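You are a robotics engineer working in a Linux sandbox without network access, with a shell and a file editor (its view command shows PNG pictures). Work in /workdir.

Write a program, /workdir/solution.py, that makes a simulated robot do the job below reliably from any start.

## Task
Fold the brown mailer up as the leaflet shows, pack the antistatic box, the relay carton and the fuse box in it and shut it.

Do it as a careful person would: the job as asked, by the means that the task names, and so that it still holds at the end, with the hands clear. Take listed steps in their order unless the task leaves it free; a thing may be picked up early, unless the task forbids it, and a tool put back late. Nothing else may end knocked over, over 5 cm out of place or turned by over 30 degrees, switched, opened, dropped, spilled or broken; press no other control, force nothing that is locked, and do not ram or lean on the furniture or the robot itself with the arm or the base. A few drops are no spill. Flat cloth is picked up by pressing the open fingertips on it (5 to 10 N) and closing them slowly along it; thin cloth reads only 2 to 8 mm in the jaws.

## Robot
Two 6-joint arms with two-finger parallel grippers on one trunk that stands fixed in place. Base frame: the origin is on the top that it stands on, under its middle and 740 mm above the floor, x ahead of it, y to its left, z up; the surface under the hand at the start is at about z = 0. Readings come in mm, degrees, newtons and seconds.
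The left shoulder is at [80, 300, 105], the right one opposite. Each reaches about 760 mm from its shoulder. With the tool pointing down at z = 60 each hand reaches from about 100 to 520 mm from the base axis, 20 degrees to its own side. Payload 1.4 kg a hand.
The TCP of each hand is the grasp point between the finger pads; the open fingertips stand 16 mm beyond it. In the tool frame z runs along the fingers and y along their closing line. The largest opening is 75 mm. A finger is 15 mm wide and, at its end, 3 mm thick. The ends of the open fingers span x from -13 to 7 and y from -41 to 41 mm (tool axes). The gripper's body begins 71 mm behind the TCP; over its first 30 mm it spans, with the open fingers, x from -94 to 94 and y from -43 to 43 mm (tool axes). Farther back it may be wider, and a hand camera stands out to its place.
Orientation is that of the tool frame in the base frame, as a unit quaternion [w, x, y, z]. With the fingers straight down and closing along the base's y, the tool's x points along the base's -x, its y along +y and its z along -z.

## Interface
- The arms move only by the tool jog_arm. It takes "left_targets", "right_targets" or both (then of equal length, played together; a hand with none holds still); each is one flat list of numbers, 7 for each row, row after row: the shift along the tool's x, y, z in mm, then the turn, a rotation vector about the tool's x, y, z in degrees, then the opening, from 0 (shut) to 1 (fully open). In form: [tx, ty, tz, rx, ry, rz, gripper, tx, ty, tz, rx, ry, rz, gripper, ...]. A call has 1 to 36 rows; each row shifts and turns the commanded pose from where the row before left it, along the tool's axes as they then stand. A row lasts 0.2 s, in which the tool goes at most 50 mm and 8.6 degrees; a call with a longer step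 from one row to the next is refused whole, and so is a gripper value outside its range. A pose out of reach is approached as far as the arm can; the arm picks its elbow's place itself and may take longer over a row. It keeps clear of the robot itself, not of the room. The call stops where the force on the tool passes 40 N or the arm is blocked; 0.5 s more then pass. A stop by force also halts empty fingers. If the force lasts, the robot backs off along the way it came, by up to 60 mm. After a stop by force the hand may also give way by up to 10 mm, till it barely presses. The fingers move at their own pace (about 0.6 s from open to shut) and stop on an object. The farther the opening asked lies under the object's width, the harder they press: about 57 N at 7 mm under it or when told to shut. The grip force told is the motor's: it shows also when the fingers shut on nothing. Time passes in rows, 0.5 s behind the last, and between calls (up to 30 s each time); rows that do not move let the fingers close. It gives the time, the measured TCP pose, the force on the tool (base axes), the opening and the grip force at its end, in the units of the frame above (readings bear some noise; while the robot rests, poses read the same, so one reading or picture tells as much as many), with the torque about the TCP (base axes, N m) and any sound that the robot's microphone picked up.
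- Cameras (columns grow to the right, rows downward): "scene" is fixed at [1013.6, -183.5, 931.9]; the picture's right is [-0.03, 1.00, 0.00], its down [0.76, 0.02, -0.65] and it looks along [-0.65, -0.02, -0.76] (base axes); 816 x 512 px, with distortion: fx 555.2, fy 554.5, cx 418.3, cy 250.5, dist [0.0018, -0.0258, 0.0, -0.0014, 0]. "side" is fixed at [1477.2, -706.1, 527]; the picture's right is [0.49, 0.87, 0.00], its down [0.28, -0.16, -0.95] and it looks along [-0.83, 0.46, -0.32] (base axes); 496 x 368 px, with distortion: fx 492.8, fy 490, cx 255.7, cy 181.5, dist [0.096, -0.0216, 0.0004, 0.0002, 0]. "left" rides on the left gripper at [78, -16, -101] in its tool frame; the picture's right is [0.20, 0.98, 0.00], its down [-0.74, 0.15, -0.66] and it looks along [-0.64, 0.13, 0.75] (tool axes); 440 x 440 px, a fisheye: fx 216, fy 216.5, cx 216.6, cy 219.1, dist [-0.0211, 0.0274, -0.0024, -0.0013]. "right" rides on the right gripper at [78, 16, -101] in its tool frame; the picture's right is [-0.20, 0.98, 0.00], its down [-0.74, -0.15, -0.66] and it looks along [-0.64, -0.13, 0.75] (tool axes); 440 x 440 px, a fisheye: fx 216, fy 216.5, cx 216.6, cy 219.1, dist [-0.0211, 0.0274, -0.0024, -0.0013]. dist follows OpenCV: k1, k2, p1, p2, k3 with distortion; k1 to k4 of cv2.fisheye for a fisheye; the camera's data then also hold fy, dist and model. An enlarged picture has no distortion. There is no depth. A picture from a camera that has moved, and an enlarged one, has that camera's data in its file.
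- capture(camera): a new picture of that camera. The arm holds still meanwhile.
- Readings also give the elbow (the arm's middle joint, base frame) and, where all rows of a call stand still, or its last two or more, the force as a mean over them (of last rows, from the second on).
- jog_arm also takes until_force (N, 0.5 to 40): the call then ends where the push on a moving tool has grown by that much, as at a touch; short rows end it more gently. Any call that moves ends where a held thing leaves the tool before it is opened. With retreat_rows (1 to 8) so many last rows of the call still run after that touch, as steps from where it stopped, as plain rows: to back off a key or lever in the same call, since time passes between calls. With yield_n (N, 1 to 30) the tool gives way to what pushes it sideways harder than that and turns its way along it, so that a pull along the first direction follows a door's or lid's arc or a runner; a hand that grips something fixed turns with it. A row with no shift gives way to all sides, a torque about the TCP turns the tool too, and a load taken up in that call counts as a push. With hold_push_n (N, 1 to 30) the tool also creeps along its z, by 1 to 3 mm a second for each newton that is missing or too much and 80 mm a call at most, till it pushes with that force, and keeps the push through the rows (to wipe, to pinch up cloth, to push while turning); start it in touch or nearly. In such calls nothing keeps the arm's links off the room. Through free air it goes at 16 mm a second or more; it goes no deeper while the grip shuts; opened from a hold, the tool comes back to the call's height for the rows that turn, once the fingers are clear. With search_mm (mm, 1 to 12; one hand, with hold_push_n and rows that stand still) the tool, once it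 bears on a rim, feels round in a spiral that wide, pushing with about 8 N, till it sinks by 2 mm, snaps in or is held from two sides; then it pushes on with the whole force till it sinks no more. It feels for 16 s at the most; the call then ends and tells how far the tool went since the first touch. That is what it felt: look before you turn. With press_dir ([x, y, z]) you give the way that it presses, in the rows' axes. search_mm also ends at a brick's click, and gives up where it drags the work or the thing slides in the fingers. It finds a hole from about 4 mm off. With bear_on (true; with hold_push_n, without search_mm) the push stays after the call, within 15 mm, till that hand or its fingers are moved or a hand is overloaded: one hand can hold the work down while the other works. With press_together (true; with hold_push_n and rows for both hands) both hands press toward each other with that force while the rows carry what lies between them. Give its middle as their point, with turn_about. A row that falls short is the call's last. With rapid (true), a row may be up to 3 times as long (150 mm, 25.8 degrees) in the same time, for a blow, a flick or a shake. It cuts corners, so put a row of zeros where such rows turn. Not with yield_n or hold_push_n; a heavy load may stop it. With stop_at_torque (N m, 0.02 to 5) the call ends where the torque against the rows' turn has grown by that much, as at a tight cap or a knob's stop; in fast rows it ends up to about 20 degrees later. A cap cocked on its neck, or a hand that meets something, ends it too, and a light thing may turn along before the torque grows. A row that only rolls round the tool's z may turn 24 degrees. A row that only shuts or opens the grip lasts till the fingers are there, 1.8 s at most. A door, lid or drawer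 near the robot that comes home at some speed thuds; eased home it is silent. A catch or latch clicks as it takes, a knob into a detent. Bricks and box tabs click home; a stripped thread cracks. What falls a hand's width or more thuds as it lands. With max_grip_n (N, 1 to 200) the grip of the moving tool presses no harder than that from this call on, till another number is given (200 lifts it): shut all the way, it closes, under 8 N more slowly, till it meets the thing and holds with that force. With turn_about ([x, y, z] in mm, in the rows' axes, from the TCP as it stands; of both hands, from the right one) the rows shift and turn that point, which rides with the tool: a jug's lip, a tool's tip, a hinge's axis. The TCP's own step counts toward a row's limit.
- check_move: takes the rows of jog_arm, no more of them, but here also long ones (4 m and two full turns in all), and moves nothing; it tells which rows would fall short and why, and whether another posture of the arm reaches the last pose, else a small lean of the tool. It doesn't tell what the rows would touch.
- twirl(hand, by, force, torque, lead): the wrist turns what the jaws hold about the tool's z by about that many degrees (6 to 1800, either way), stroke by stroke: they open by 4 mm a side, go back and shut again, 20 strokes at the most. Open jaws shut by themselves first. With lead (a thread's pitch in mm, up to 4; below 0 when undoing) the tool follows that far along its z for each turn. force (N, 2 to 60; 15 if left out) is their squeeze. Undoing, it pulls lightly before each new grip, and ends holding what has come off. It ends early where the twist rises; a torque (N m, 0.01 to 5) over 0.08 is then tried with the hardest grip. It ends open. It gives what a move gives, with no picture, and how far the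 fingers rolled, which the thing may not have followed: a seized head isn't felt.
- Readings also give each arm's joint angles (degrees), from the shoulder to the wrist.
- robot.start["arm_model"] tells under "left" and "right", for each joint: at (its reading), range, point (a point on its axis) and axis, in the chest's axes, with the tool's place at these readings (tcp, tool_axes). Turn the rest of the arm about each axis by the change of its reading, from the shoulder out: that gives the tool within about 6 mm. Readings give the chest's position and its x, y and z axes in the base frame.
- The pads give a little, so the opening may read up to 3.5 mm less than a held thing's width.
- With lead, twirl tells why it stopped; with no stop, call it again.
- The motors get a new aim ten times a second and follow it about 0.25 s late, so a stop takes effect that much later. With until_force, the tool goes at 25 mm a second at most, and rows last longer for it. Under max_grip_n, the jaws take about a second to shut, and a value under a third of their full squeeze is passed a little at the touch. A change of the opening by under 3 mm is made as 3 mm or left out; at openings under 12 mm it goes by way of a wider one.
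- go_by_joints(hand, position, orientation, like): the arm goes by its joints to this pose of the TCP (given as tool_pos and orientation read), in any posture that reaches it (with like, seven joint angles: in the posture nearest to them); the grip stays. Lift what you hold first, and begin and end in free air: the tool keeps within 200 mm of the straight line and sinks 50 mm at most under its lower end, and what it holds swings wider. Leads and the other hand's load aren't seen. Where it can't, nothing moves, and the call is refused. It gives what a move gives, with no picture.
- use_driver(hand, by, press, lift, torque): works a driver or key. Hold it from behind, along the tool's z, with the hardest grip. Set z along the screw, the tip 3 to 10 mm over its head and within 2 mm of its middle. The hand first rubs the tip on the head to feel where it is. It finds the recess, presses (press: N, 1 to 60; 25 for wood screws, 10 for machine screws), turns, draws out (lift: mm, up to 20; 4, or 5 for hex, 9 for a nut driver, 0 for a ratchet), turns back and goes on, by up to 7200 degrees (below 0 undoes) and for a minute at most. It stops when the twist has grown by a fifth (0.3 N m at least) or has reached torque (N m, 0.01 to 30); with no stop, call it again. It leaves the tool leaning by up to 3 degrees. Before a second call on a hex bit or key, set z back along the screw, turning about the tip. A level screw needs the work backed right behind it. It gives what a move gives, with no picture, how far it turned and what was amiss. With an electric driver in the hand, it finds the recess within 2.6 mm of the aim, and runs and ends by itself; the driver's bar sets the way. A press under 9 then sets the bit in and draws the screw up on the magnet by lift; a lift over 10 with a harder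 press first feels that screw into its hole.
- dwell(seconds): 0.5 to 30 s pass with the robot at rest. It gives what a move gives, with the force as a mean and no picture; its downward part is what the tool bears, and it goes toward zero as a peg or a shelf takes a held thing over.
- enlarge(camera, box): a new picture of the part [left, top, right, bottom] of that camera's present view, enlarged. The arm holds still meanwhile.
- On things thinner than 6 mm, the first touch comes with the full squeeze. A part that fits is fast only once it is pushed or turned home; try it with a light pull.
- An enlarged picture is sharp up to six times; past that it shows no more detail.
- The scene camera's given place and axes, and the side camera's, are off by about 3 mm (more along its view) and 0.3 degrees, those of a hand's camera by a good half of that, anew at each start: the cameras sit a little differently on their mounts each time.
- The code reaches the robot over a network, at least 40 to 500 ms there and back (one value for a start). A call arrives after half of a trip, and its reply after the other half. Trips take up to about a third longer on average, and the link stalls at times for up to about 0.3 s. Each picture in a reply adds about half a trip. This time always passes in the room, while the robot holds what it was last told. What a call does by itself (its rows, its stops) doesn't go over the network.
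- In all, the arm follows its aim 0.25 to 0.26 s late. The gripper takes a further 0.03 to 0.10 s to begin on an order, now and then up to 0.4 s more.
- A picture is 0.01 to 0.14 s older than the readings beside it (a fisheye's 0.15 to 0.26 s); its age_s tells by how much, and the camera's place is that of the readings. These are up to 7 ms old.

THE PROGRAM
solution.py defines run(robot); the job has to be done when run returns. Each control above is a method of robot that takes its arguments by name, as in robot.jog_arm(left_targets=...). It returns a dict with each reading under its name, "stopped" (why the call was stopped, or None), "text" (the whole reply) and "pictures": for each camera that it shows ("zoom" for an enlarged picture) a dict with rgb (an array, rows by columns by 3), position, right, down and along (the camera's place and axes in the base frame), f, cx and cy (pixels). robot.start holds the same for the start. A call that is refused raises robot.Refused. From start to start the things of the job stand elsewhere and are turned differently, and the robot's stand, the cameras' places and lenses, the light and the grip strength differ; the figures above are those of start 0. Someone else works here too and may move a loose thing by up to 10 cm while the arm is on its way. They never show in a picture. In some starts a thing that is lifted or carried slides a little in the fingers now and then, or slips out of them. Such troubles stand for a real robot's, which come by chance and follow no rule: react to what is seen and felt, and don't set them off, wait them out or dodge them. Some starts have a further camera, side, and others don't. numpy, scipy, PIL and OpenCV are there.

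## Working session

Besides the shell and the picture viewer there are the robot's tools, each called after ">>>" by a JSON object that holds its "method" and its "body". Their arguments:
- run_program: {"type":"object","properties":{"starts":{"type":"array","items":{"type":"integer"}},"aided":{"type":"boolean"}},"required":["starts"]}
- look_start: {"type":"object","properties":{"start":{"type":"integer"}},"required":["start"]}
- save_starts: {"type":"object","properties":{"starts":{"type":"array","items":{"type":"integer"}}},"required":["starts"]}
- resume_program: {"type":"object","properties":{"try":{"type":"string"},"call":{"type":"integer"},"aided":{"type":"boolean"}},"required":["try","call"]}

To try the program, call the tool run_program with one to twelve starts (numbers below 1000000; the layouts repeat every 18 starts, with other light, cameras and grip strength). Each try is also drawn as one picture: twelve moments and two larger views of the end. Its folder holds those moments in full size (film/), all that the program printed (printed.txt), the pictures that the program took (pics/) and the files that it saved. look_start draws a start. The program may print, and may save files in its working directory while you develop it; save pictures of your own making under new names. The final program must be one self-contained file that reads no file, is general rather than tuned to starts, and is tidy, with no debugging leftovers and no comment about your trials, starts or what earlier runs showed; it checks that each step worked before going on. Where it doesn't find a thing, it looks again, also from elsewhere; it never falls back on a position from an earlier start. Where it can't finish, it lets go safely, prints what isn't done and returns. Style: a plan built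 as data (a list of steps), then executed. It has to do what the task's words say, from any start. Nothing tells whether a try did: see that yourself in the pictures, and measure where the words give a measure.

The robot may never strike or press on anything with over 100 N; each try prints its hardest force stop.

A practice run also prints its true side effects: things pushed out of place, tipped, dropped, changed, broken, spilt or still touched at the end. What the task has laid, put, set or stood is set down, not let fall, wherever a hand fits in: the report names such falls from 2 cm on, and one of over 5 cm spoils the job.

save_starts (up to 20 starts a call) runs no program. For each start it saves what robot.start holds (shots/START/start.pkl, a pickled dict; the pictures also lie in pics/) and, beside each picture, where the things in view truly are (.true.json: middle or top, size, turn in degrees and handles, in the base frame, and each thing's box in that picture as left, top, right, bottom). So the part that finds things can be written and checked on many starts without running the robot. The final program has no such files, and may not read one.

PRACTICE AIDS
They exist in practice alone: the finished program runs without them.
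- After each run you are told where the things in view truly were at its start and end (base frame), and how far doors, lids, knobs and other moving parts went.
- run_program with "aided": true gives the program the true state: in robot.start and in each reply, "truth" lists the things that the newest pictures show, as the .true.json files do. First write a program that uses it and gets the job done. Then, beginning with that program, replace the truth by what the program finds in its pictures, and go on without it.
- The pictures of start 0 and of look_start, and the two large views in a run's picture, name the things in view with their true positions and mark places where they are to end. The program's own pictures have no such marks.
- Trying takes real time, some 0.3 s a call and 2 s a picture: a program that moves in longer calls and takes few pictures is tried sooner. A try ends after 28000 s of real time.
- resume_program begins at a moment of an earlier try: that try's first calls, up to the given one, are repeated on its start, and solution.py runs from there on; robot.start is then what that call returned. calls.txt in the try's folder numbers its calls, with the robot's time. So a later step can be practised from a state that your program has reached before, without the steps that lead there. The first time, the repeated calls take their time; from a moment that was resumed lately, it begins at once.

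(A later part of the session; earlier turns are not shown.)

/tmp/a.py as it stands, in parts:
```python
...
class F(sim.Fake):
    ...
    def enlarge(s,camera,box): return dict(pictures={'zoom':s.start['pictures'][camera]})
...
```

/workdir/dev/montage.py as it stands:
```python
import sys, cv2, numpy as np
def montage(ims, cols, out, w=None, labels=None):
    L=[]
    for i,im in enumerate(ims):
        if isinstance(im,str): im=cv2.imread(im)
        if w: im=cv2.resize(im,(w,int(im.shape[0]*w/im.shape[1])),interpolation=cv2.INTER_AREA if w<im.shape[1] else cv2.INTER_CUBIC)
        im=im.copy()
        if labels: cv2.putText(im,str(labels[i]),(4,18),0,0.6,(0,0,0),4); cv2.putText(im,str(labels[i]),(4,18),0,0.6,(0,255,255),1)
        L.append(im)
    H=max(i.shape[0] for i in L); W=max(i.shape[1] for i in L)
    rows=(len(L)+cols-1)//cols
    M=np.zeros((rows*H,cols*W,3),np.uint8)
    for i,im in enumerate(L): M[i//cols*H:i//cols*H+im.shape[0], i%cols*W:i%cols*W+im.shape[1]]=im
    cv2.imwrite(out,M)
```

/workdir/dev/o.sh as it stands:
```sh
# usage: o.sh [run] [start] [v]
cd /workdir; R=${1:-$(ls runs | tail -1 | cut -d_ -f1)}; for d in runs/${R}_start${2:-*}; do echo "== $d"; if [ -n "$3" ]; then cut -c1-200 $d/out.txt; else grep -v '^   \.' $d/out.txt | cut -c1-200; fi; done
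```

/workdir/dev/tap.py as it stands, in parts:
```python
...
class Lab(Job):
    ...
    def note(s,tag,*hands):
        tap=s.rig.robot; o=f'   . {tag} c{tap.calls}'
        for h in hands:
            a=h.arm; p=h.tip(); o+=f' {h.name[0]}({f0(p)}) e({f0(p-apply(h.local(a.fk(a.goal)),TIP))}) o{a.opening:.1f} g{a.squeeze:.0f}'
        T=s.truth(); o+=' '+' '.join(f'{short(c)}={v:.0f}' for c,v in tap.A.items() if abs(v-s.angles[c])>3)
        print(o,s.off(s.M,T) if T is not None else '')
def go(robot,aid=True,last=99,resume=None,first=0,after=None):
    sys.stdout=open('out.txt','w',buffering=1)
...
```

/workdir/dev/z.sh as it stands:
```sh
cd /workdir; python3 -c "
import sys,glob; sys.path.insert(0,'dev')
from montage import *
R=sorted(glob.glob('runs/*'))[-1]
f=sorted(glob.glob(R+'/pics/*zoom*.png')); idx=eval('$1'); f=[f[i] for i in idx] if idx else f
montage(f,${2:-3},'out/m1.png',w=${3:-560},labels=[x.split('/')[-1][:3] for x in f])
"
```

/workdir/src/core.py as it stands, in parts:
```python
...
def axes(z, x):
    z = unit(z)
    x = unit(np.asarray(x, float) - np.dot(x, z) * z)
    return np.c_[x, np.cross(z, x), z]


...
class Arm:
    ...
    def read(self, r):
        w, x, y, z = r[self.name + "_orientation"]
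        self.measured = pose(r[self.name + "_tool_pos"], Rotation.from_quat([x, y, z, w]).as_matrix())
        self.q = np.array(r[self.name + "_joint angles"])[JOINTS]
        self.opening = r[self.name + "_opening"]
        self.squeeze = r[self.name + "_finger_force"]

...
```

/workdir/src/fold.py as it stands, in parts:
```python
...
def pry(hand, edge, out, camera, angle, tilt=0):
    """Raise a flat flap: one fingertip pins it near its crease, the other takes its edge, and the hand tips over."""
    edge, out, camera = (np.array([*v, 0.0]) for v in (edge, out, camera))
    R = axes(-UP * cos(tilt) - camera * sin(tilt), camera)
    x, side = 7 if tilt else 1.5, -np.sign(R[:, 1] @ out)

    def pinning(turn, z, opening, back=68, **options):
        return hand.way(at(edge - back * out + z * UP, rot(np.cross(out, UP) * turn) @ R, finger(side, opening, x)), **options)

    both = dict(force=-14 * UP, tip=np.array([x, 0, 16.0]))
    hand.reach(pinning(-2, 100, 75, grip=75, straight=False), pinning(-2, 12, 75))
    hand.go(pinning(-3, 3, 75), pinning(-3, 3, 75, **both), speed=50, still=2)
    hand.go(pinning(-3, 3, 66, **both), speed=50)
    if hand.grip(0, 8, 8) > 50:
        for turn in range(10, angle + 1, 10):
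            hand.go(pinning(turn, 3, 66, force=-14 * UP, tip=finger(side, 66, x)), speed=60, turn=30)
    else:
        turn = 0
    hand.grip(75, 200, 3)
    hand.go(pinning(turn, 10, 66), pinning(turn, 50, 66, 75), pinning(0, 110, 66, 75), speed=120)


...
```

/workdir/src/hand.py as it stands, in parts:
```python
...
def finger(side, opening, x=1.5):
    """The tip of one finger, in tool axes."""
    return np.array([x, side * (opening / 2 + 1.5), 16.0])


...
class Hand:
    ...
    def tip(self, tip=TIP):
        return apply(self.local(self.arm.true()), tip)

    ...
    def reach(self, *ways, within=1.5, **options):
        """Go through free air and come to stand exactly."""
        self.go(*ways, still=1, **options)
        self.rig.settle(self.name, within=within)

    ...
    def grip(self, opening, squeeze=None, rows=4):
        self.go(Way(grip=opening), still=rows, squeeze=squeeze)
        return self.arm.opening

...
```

```bash
cd /workdir; python3 - <<'E'
def sub(f,a,b,n=1):
    s=open(f).read(); assert a in s,(f,a); open(f,'w').write(s.replace(a,b,n))
sub('src/fold.py','''    hand.go(pinning(-3, 3, 66, **both), speed=50)
    if hand.grip(0, 8, 8) > 50:
        for turn in range(10, angle + 1, 10):
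            hand.go(pinning(turn, 3, 66, force=-14 * UP, tip=finger(side, 66, x)), speed=60, turn=30)
''','''    hand.job.note("pry down", hand)
    hand.go(pinning(-3, 3, 66, **both), speed=50)
    hand.job.note("pry shift", hand)
    if hand.grip(0, 8, 8) > 50:
        hand.job.note("pry shut", hand)
        for turn in range(10, angle + 1, 10):
            hand.go(pinning(turn, 3, 66, force=-14 * UP, tip=finger(side, 66, x)), speed=60, turn=30)
            hand.job.note(f"pry {turn}", hand)
''')
sub('dev/tap.py',"""o{a.opening:.1f} g{a.squeeze:.0f}'
""","""o{a.opening:.1f} g{a.squeeze:.0f}'
            if a.opening>20: o+=' F'+'/'.join(','.join(f'{x:.1f}' for x in h.tip(finger(k,a.opening-3))) for k in(1,-1))
        if s.detail and tag.startswith(s.detail): s.eyes.enlarge('scene',[a.tip()+d for d in(-70,70,(70,-70,0),(-70,70,0))])
""")
E
cat > solution.py <<'E'
import sys; sys.path.insert(0,'/workdir/dev')
from tap import *
Lab.detail='pry'
def run(robot): go(robot,resume='/workdir/runs/055_start4/step03.pkl',last=3)
E
```

```text
(no output)
```

>>> {"method": "resume_program", "body": {"try": "055_start4", "call": 160, "aided": true}}

```text
start 4: the program ran to its end; ended at 307 s after 58 calls; force stops 2, the hardest at 40 N; side effects: none; picture: runs/056_start4/film.png
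truly, at the start (base frame, mm): brown mailer middle [147.0, 81.0, 2.0], turned 132.0 degrees; antistatic box middle [575.0, -264.0, 9.0], turned 94.0 degrees; brown mailer inside top [144.0, 79.0, 3.0], turned 132.0 degrees; relay carton middle [347.0, -322.0, 9.0], turned 53.0 degrees; fuse box middle [495.0, -134.0, 9.0], turned -19.0 degrees; brown mailer front wall middle [222.0, 148.0, 2.0], turned to 0.0 degrees (shut 90.0, open 0.0); brown mailer left inner wall middle [291.0, -81.0, 2.0], turned to 0.0 degrees (shut 90.0, open 0.0); brown mailer left front ear middle [311.0, 46.0, 2.0], turned to -0.0 degrees (shut 90.0, open 0.0); brown mailer right front ear middle [131.0, 248.0, 2.0], turned to -0.0 degrees (shut 90.0, open 0.0); brown mailer left wall top middle [266.0, -53.0, 2.0], turned to 0.0 degrees (shut 90.0, open 0.0); brown mailer left outer wall middle [241.0, -25.0, 2.0], turned to 0.0 degrees (shut 90.0, open 0.0); brown mailer left back ear middle [162.0, -85.0, 2.0], turned to 0.0 degrees (shut 90.0, open 0.0); brown mailer left lid wing middle [78.0, -143.0, 2.0], turned to 0.0 degrees (shut 90.0, open 0.0); brown mailer right outer wall middle [52.0, 188.0, 2.0], turned to 0.0 degrees (shut 90.0, open 0.0); brown mailer right wall top middle [27.0, 216.0, 2.0], turned to 0.0 degrees (shut 90.0, open 0.0); brown mailer right inner wall middle [3.0, 244.0, 2.0], turned to 0.0 degrees (shut 90.0, open 0.0)
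truly, at the end (base frame, mm): brown mailer middle [385.0, -78.0, 2.0], turned 102.0 degrees; antistatic box middle [227.0, -582.0, 9.0], turned 150.0 degrees; brown mailer inside top [381.0, -79.0, 3.0], turned 102.0 degrees; relay carton middle [139.0, -619.0, 9.0], turned -30.0 degrees; fuse box middle [139.0, -537.0, 9.0], turned -30.0 degrees; brown mailer right inner wall middle [339.0, 133.0, 2.0], turned to 0.0 degrees (shut 90.0, open 0.0); brown mailer right wall top middle [347.0, 97.0, 2.0], turned to 0.2 degrees (shut 90.0, open 0.0); brown mailer left inner wall middle [431.0, -290.0, 2.0], turned to 0.1 degrees (shut 90.0, open 0.0); brown mailer left wall top middle [423.0, -254.0, 2.0], turned to 0.2 degrees (shut 90.0, open 0.0); brown mailer right outer wall middle [355.0, 61.0, 2.0], turned to 0.0 degrees (shut 90.0, open 0.0); brown mailer left outer wall middle [415.0, -218.0, 2.0], turned to -0.0 degrees (shut 90.0, open 0.0); brown mailer right front ear middle [454.0, 74.0, 2.0], turned to 0.1 degrees (shut 90.0, open 0.0); brown mailer left front ear middle [511.0, -189.0, 2.0], turned to 0.4 degrees (shut 90.0, open 0.0); brown mailer left back ear middle [317.0, -231.0, 2.0], turned to 0.3 degrees (shut 90.0, open 0.0); brown mailer right back ear middle [260.0, 32.0, 2.0], turned to 0.2 degrees (shut 90.0, open 0.0); brown mailer front wall middle [483.0, -57.0, 2.0], turned to 0.0 degrees (shut 90.0, open 0.0)
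truly, parts that move: brown mailer front wall turns from 90 (shut) to 0 (open) degrees: 0 at the start, 0 to 0.2 on the way, 0 at the end; brown mailer left inner wall turns from 90 (shut) to 0 (open) degrees: 0 at the start, 0 to 0.2 on the way, 0.1 at the end; brown mailer left front ear turns from 90 (shut) to 0 (open) degrees: -0 at the start, -0 to 0.4 on the way, 0.4 at the end; brown mailer right front ear turns from 90 (shut) to 0 (open) degrees: -0 at the start, -0 to 0.1 on the way, 0.1 at the end; brown mailer left wall top turns from 90 (shut) to 0 (open) degrees: 0 at the start, -0.1 to 0.2 on the way, 0.2 at the end; brown mailer left outer wall turns from 90 (shut) to 0 (open) degrees: 0 at the start, 0 to 0.2 on the way, -0 at the end; brown mailer left back ear turns from 90 (shut) to 0 (open) degrees: 0 at the start, 0 to 0.3 on the way, 0.3 at the end; brown mailer left lid wing turns from 90 (shut) to 0 (open) degrees: 0 at the start, 0 to 0.2 on the way, 0.2 at the end
```

```bash
cd /workdir; sh dev/o.sh "" "*" v; sh dev/z.sh "[0,1,2,3,4,6]" 3 500
```

```text
== runs/056_start4
#3 pry up a lid wing c160 t=231
   . pry down c165 r(-128,206,4) e(-2,-1,3) o74.8 g0 F-90.6,205.5,5.0/-165.4,205.6,2.0  (0.0,0.0,0.0)
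   . pry shift c167 r(-127,205,3) e(-5,-2,2) o74.8 g0 F-89.9,204.6,4.3/-164.6,204.6,2.0  (0.0,0.0,0.0)
   . pry shut c169 r(-129,205,3) e(-7,-2,2) o63.2 g10 F-97.0,204.7,3.4/-160.1,204.4,2.2  (1.0,-0.2,0.0)
   . pry 10 c171 r(-128,204,10) e(-7,-3,1) o62.6 g8 F-97.3,204.2,4.4/-158.7,204.0,16.6 W+=14 (1.0,-0.2,0.0)
   . pry 20 c173 r(-123,204,14) e(-3,-3,-1) o50.5 g0 F-99.7,203.6,4.9/-146.8,203.7,23.1 W+=6 (0.0,0.0,0.0)
   . pry 30 c175 r(-113,203,12) e(4,-4,-8) o26.2 g0 F-101.8,202.6,5.6/-124.8,202.9,18.2 W+=6 (1.0,-0.2,-1.0)
   . pry 40 c177 r(-100,207,6) e(14,-0,-19) o0.0 g0 W+=6 (-1.0,0.2,0.0)
   . pry 50 c179 r(-95,207,6) e(15,-0,-23) o0.0 g0 W+=6 (-3.0,0.5,0.0)
   . pry 60 c181 r(-89,208,7) e(15,1,-26) o0.0 g0 W+=6 (-6.1,0.1,1.0)
 look12 t=270 M=(383,-72,101) moved(-8.2,-0.6,1.0) W+=6
   . pry down c194 r(-127,206,3) e(-1,-1,3) o74.8 g0 F-89.5,206.2,5.2/-164.2,206.8,1.7  (0.0,0.0,0.0)
   . pry shift c196 r(-126,205,3) e(-4,-2,2) o74.8 g0 F-88.1,204.5,4.7/-162.9,204.9,2.0  (0.0,0.0,0.0)
   . pry shut c198 r(-128,205,2) e(-6,-2,1) o61.0 g9 F-97.5,205.2,3.1/-158.5,205.2,1.5  (1.0,-0.2,0.0)
   . pry 10 c200 r(-127,205,10) e(-5,-2,1) o60.5 g7 F-97.0,204.7,4.2/-156.3,204.6,16.0 W+=20 (1.0,-0.2,0.0)
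   . pry 20 c202 r(-125,204,15) e(-5,-3,0) o54.8 g7 F-99.0,203.4,5.0/-150.1,203.7,24.7 W+=26 (-1.2,-0.8,0.0)
   . pry 30 c204 r(-120,204,20) e(-3,-3,-1) o54.8 g6 F-96.8,203.8,5.7/-143.9,204.4,33.7 W+=36 (-1.2,-0.8,1.0)
   . pry 40 c206 r(-113,204,23) e(1,-3,-2) o54.8 g5 F-91.7,203.4,5.5/-134.0,204.4,40.4 W+=45 (-4.3,-1.2,1.0)
   . pry 50 c208 r(-106,204,27) e(3,-3,-3) o54.8 g6 F-88.6,203.5,5.8/-124.2,204.5,47.4 W+=55 (-6.5,-1.8,1.0)
   . pry 60 c210 r(-100,204,29) e(4,-3,-3) o54.5 g5 F-86.1,203.8,6.1/-114.2,204.7,52.8 W+=64 (-7.4,-1.6,1.0)
 look13 t=306 M=(386,-79,102) moved(-7.4,-1.6,1.0) W+=29
END c218 t=306
```

View /workdir/out/m1.png

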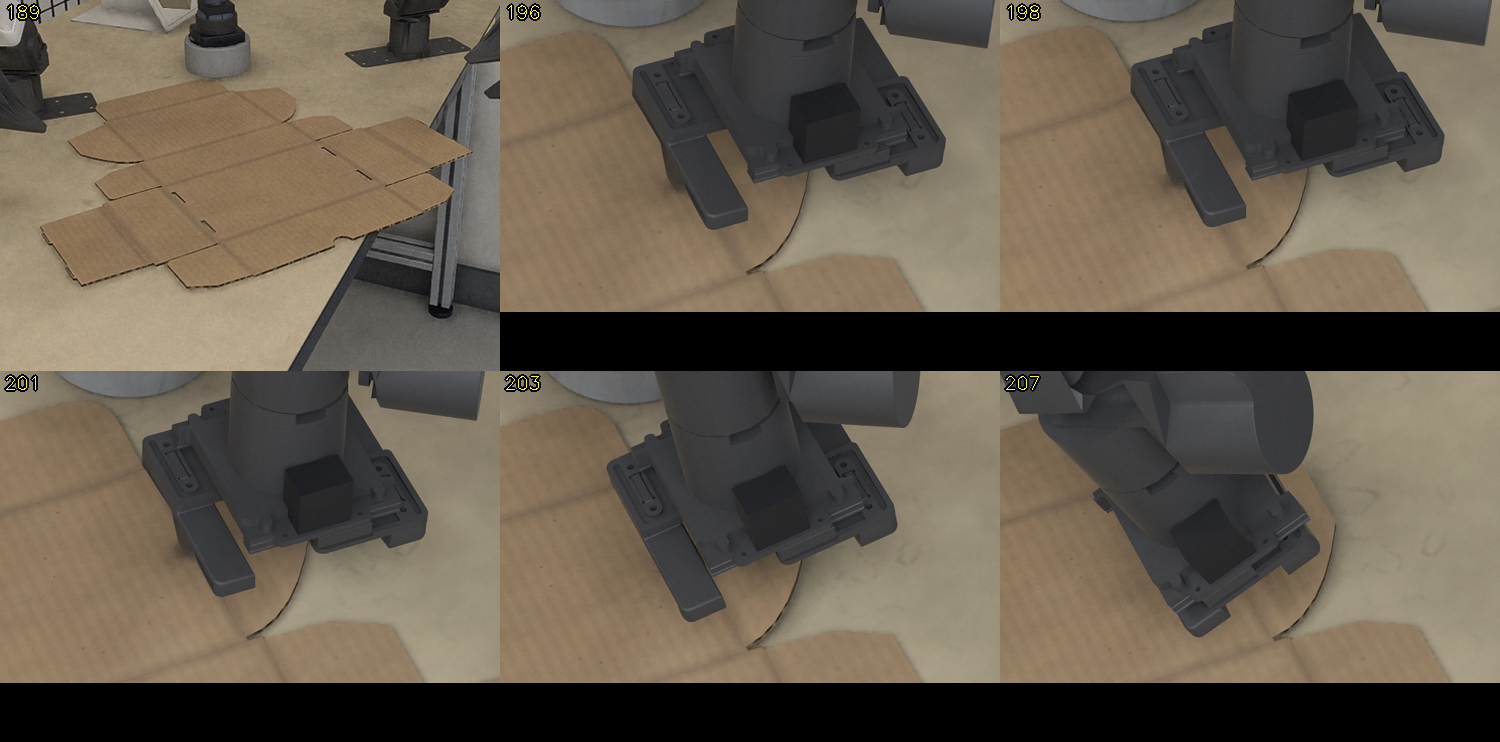

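```bash
cd /workdir; python3 - <<'E'
def sub(f,a,b,n=1):
    s=open(f).read(); assert a in s,(f,a); open(f,'w').write(s.replace(a,b,n))
sub('dev/tap.py',"s.eyes.enlarge('scene',[a.tip()+d for d in(-70,70,(70,-70,0),(-70,70,0))])","tap.enlarge(camera=h.name,box=[140,160,300,260])")
E
cat > solution.py <<'E'
import sys; sys.path.insert(0,'/workdir/dev')
from tap import *
Lab.detail='pry'
def test(j):
    hand=j.near; edge,out,camera=(np.array([*v,0.0]) for v in((-155.4,207),(-1,0),(0,1)))
    R=axes(-UP,camera); x,side=1.5,-np.sign(R[:,1]@out)
    def pinning(turn,z,opening,back=68,**o): return hand.way(at(edge-back*out+z*UP,rot(np.cross(out,UP)*turn)@R,finger(side,opening,x)),**o)
    both=dict(force=-14*UP,tip=np.array([x,0,16.0]))
    hand.reach(pinning(-2,100,75,grip=75,straight=False),pinning(-2,12,75))
    hand.go(pinning(-3,3,75),pinning(-3,3,75,**both),speed=50,still=2); j.note('pry down',hand)
    for g in(8,12,16):
        hand.grip(0,g,8); j.note(f'pry shut {g}',hand)
    o=hand.arm.opening
    hand.grip(0,10,3)
    for turn in(5,10,15,20,30,45,60):
        hand.go(pinning(turn,3,o,o,force=-14*UP,tip=finger(side,o,x)),speed=60,turn=30); j.note(f'pry {turn}',hand)
def run(robot): go(robot,resume='/workdir/runs/055_start4/step03.pkl',last=2,after=test)
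E
```

```text
(no output)
```

>>> {"method": "resume_program", "body": {"try": "055_start4", "call": 160, "aided": true}}

```text
start 4: the program ran to its end; ended at 268 s after 27 calls; force stops 0; side effects: spares mailer lid is still touched; spares mailer right dust is still touched; picture: runs/057_start4/film.png
truly, at the start (base frame, mm): brown mailer middle [147.0, 81.0, 2.0], turned 132.0 degrees; antistatic box middle [575.0, -264.0, 9.0], turned 94.0 degrees; brown mailer inside top [144.0, 79.0, 3.0], turned 132.0 degrees; relay carton middle [347.0, -322.0, 9.0], turned 53.0 degrees; fuse box middle [495.0, -134.0, 9.0], turned -19.0 degrees; brown mailer front wall middle [222.0, 148.0, 2.0], turned to 0.0 degrees (shut 90.0, open 0.0); brown mailer left inner wall middle [291.0, -81.0, 2.0], turned to 0.0 degrees (shut 90.0, open 0.0); brown mailer left front ear middle [311.0, 46.0, 2.0], turned to -0.0 degrees (shut 90.0, open 0.0); brown mailer right front ear middle [131.0, 248.0, 2.0], turned to -0.0 degrees (shut 90.0, open 0.0); brown mailer left wall top middle [266.0, -53.0, 2.0], turned to 0.0 degrees (shut 90.0, open 0.0); brown mailer left outer wall middle [241.0, -25.0, 2.0], turned to 0.0 degrees (shut 90.0, open 0.0); brown mailer left back ear middle [162.0, -85.0, 2.0], turned to 0.0 degrees (shut 90.0, open 0.0); brown mailer left lid wing middle [78.0, -143.0, 2.0], turned to 0.0 degrees (shut 90.0, open 0.0); brown mailer right outer wall middle [52.0, 188.0, 2.0], turned to 0.0 degrees (shut 90.0, open 0.0); brown mailer right wall top middle [27.0, 216.0, 2.0], turned to 0.0 degrees (shut 90.0, open 0.0); brown mailer right inner wall middle [3.0, 244.0, 2.0], turned to 0.0 degrees (shut 90.0, open 0.0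)
truly, at the end (base frame, mm): brown mailer middle [381.0, -64.0, 2.0], turned 100.0 degrees; antistatic box middle [227.0, -582.0, 9.0], turned 150.0 degrees; brown mailer inside top [377.0, -65.0, 3.0], turned 100.0 degrees; relay carton middle [139.0, -619.0, 9.0], turned -30.0 degrees; fuse box middle [139.0, -537.0, 9.0], turned -30.0 degrees; brown mailer right lid wing middle [162.0, 21.0, 7.0], turned to 13.4 degrees (shut 90.0, open 0.0); brown mailer lid middle [184.0, -98.0, 2.0], turned to 0.0 degrees (shut 90.0, open 0.0); brown mailer right back ear middle [260.0, 52.0, 2.0], turned to 0.1 degrees (shut 90.0, open 0.0); brown mailer tuck flap middle [90.0, -115.0, 2.0], turned to 0.1 degrees (shut 90.0, open 0.0); brown mailer right inner wall middle [343.0, 149.0, 2.0], turned to 0.0 degrees (shut 90.0, open 0.0); brown mailer back wall middle [282.0, -81.0, 2.0], turned to -0.0 degrees (shut 90.0, open 0.0); brown mailer right wall top middle [350.0, 113.0, 2.0], turned to 0.2 degrees (shut 90.0, open 0.0); brown mailer right front ear middle [455.0, 86.0, 2.0], turned to 0.1 degrees (shut 90.0, open 0.0); brown mailer right outer wall middle [356.0, 76.0, 2.0], turned to 0.0 degrees (shut 90.0, open 0.0); brown mailer left lid wing middle [204.0, -219.0, 2.0], turned to 0.3 degrees (shut 90.0, open 0.0); brown mailer left back ear middle [306.0, -214.0, 2.0], turned to 0.3 degrees (shut 90.0, open 0.0)
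truly, parts that move: brown mailer front wall turns from 90 (shut) to 0 (open) degrees: 0 at the start, 0 to 0 on the way, 0 at the end; brown mailer left inner wall turns from 90 (shut) to 0 (open) degrees: 0 at the start, 0 to 0.1 on the way, 0.1 at the end; brown mailer left front ear turns from 90 (shut) to 0 (open) degrees: -0 at the start, -0 to 0.4 on the way, 0.4 at the end; brown mailer right front ear turns from 90 (shut) to 0 (open) degrees: -0 at the start, -0 to 0.1 on the way, 0.1 at the end; brown mailer left wall top turns from 90 (shut) to 0 (open) degrees: 0 at the start, 0 to 0.2 on the way, 0.2 at the end; brown mailer left outer wall turns from 90 (shut) to 0 (open) degrees: 0 at the start, 0 to 0 on the way, -0 at the end; brown mailer left back ear turns from 90 (shut) to 0 (open) degrees: 0 at the start, 0 to 0.3 on the way, 0.3 at the end; brown mailer left lid wing turns from 90 (shut) to 0 (open) degrees: 0 at the start, 0 to 0.3 on the way, 0.3 at the end
```

```bash
cd /workdir; sh dev/o.sh "" "*" v; sh dev/z.sh "[-11,-10,-9,-8,-7,-6,-5,-4,-3]" 3 560
```

```text
== runs/057_start4
END c160 t=231
   . pry down c165 r(-126,207,4) e(-0,0,3) o74.8 g0 F-89.1,206.8,5.4/-163.8,207.4,1.9  (0.0,0.0,0.0)
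   . pry shut 8 c167 r(-131,206,3) e(-5,-1,2) o58.9 g9 F-101.5,206.0,3.4/-160.3,206.1,1.8  (1.0,-0.2,0.0)
   . pry shut 12 c169 r(-131,206,3) e(-5,-1,2) o58.6 g9 F-101.7,206.0,3.4/-160.3,206.1,1.8  (1.0,-0.2,0.0)
   . pry shut 16 c171 r(-131,206,3) e(-5,-1,2) o58.3 g13 F-101.9,205.9,3.4/-160.1,206.0,1.8  (1.0,-0.2,0.0)
   . pry 5 c174 r(-131,205,7) e(-3,-2,1) o57.0 g7 F-102.7,204.9,4.1/-159.4,205.0,9.6 W+=7 (1.0,-0.2,0.0)
   . pry 10 c176 r(-131,205,10) e(-3,-2,1) o57.0 g6 F-102.6,204.6,4.4/-158.6,204.7,14.8 W+=12 (1.0,-0.2,0.0)
   . pry 15 c178 r(-130,205,12) e(-3,-2,1) o54.0 g6 F-103.9,204.4,5.0/-155.9,204.6,19.8 W+=17 (0.0,0.0,0.0)
   . pry 20 c180 r(-129,205,15) e(-3,-2,2) o54.0 g6 F-103.5,204.5,5.5/-153.9,204.7,24.9 W+=22 (0.0,0.0,0.0)
   . pry 30 c182 r(-126,205,20) e(-2,-2,1) o54.0 g6 F-102.5,204.6,5.9/-149.0,204.9,33.3 W+=32 (0.0,0.0,0.0)
   . pry 45 c184 r(-112,205,16) e(6,-2,-8) o32.7 g0 F-100.4,205.0,5.2/-124.3,205.4,27.5 W+=14 (0.0,0.0,0.0)
   . pry 60 c186 r(-99,205,9) e(13,-2,-21) o4.6 g0 W+=13 (-1.2,-0.8,0.0)
```

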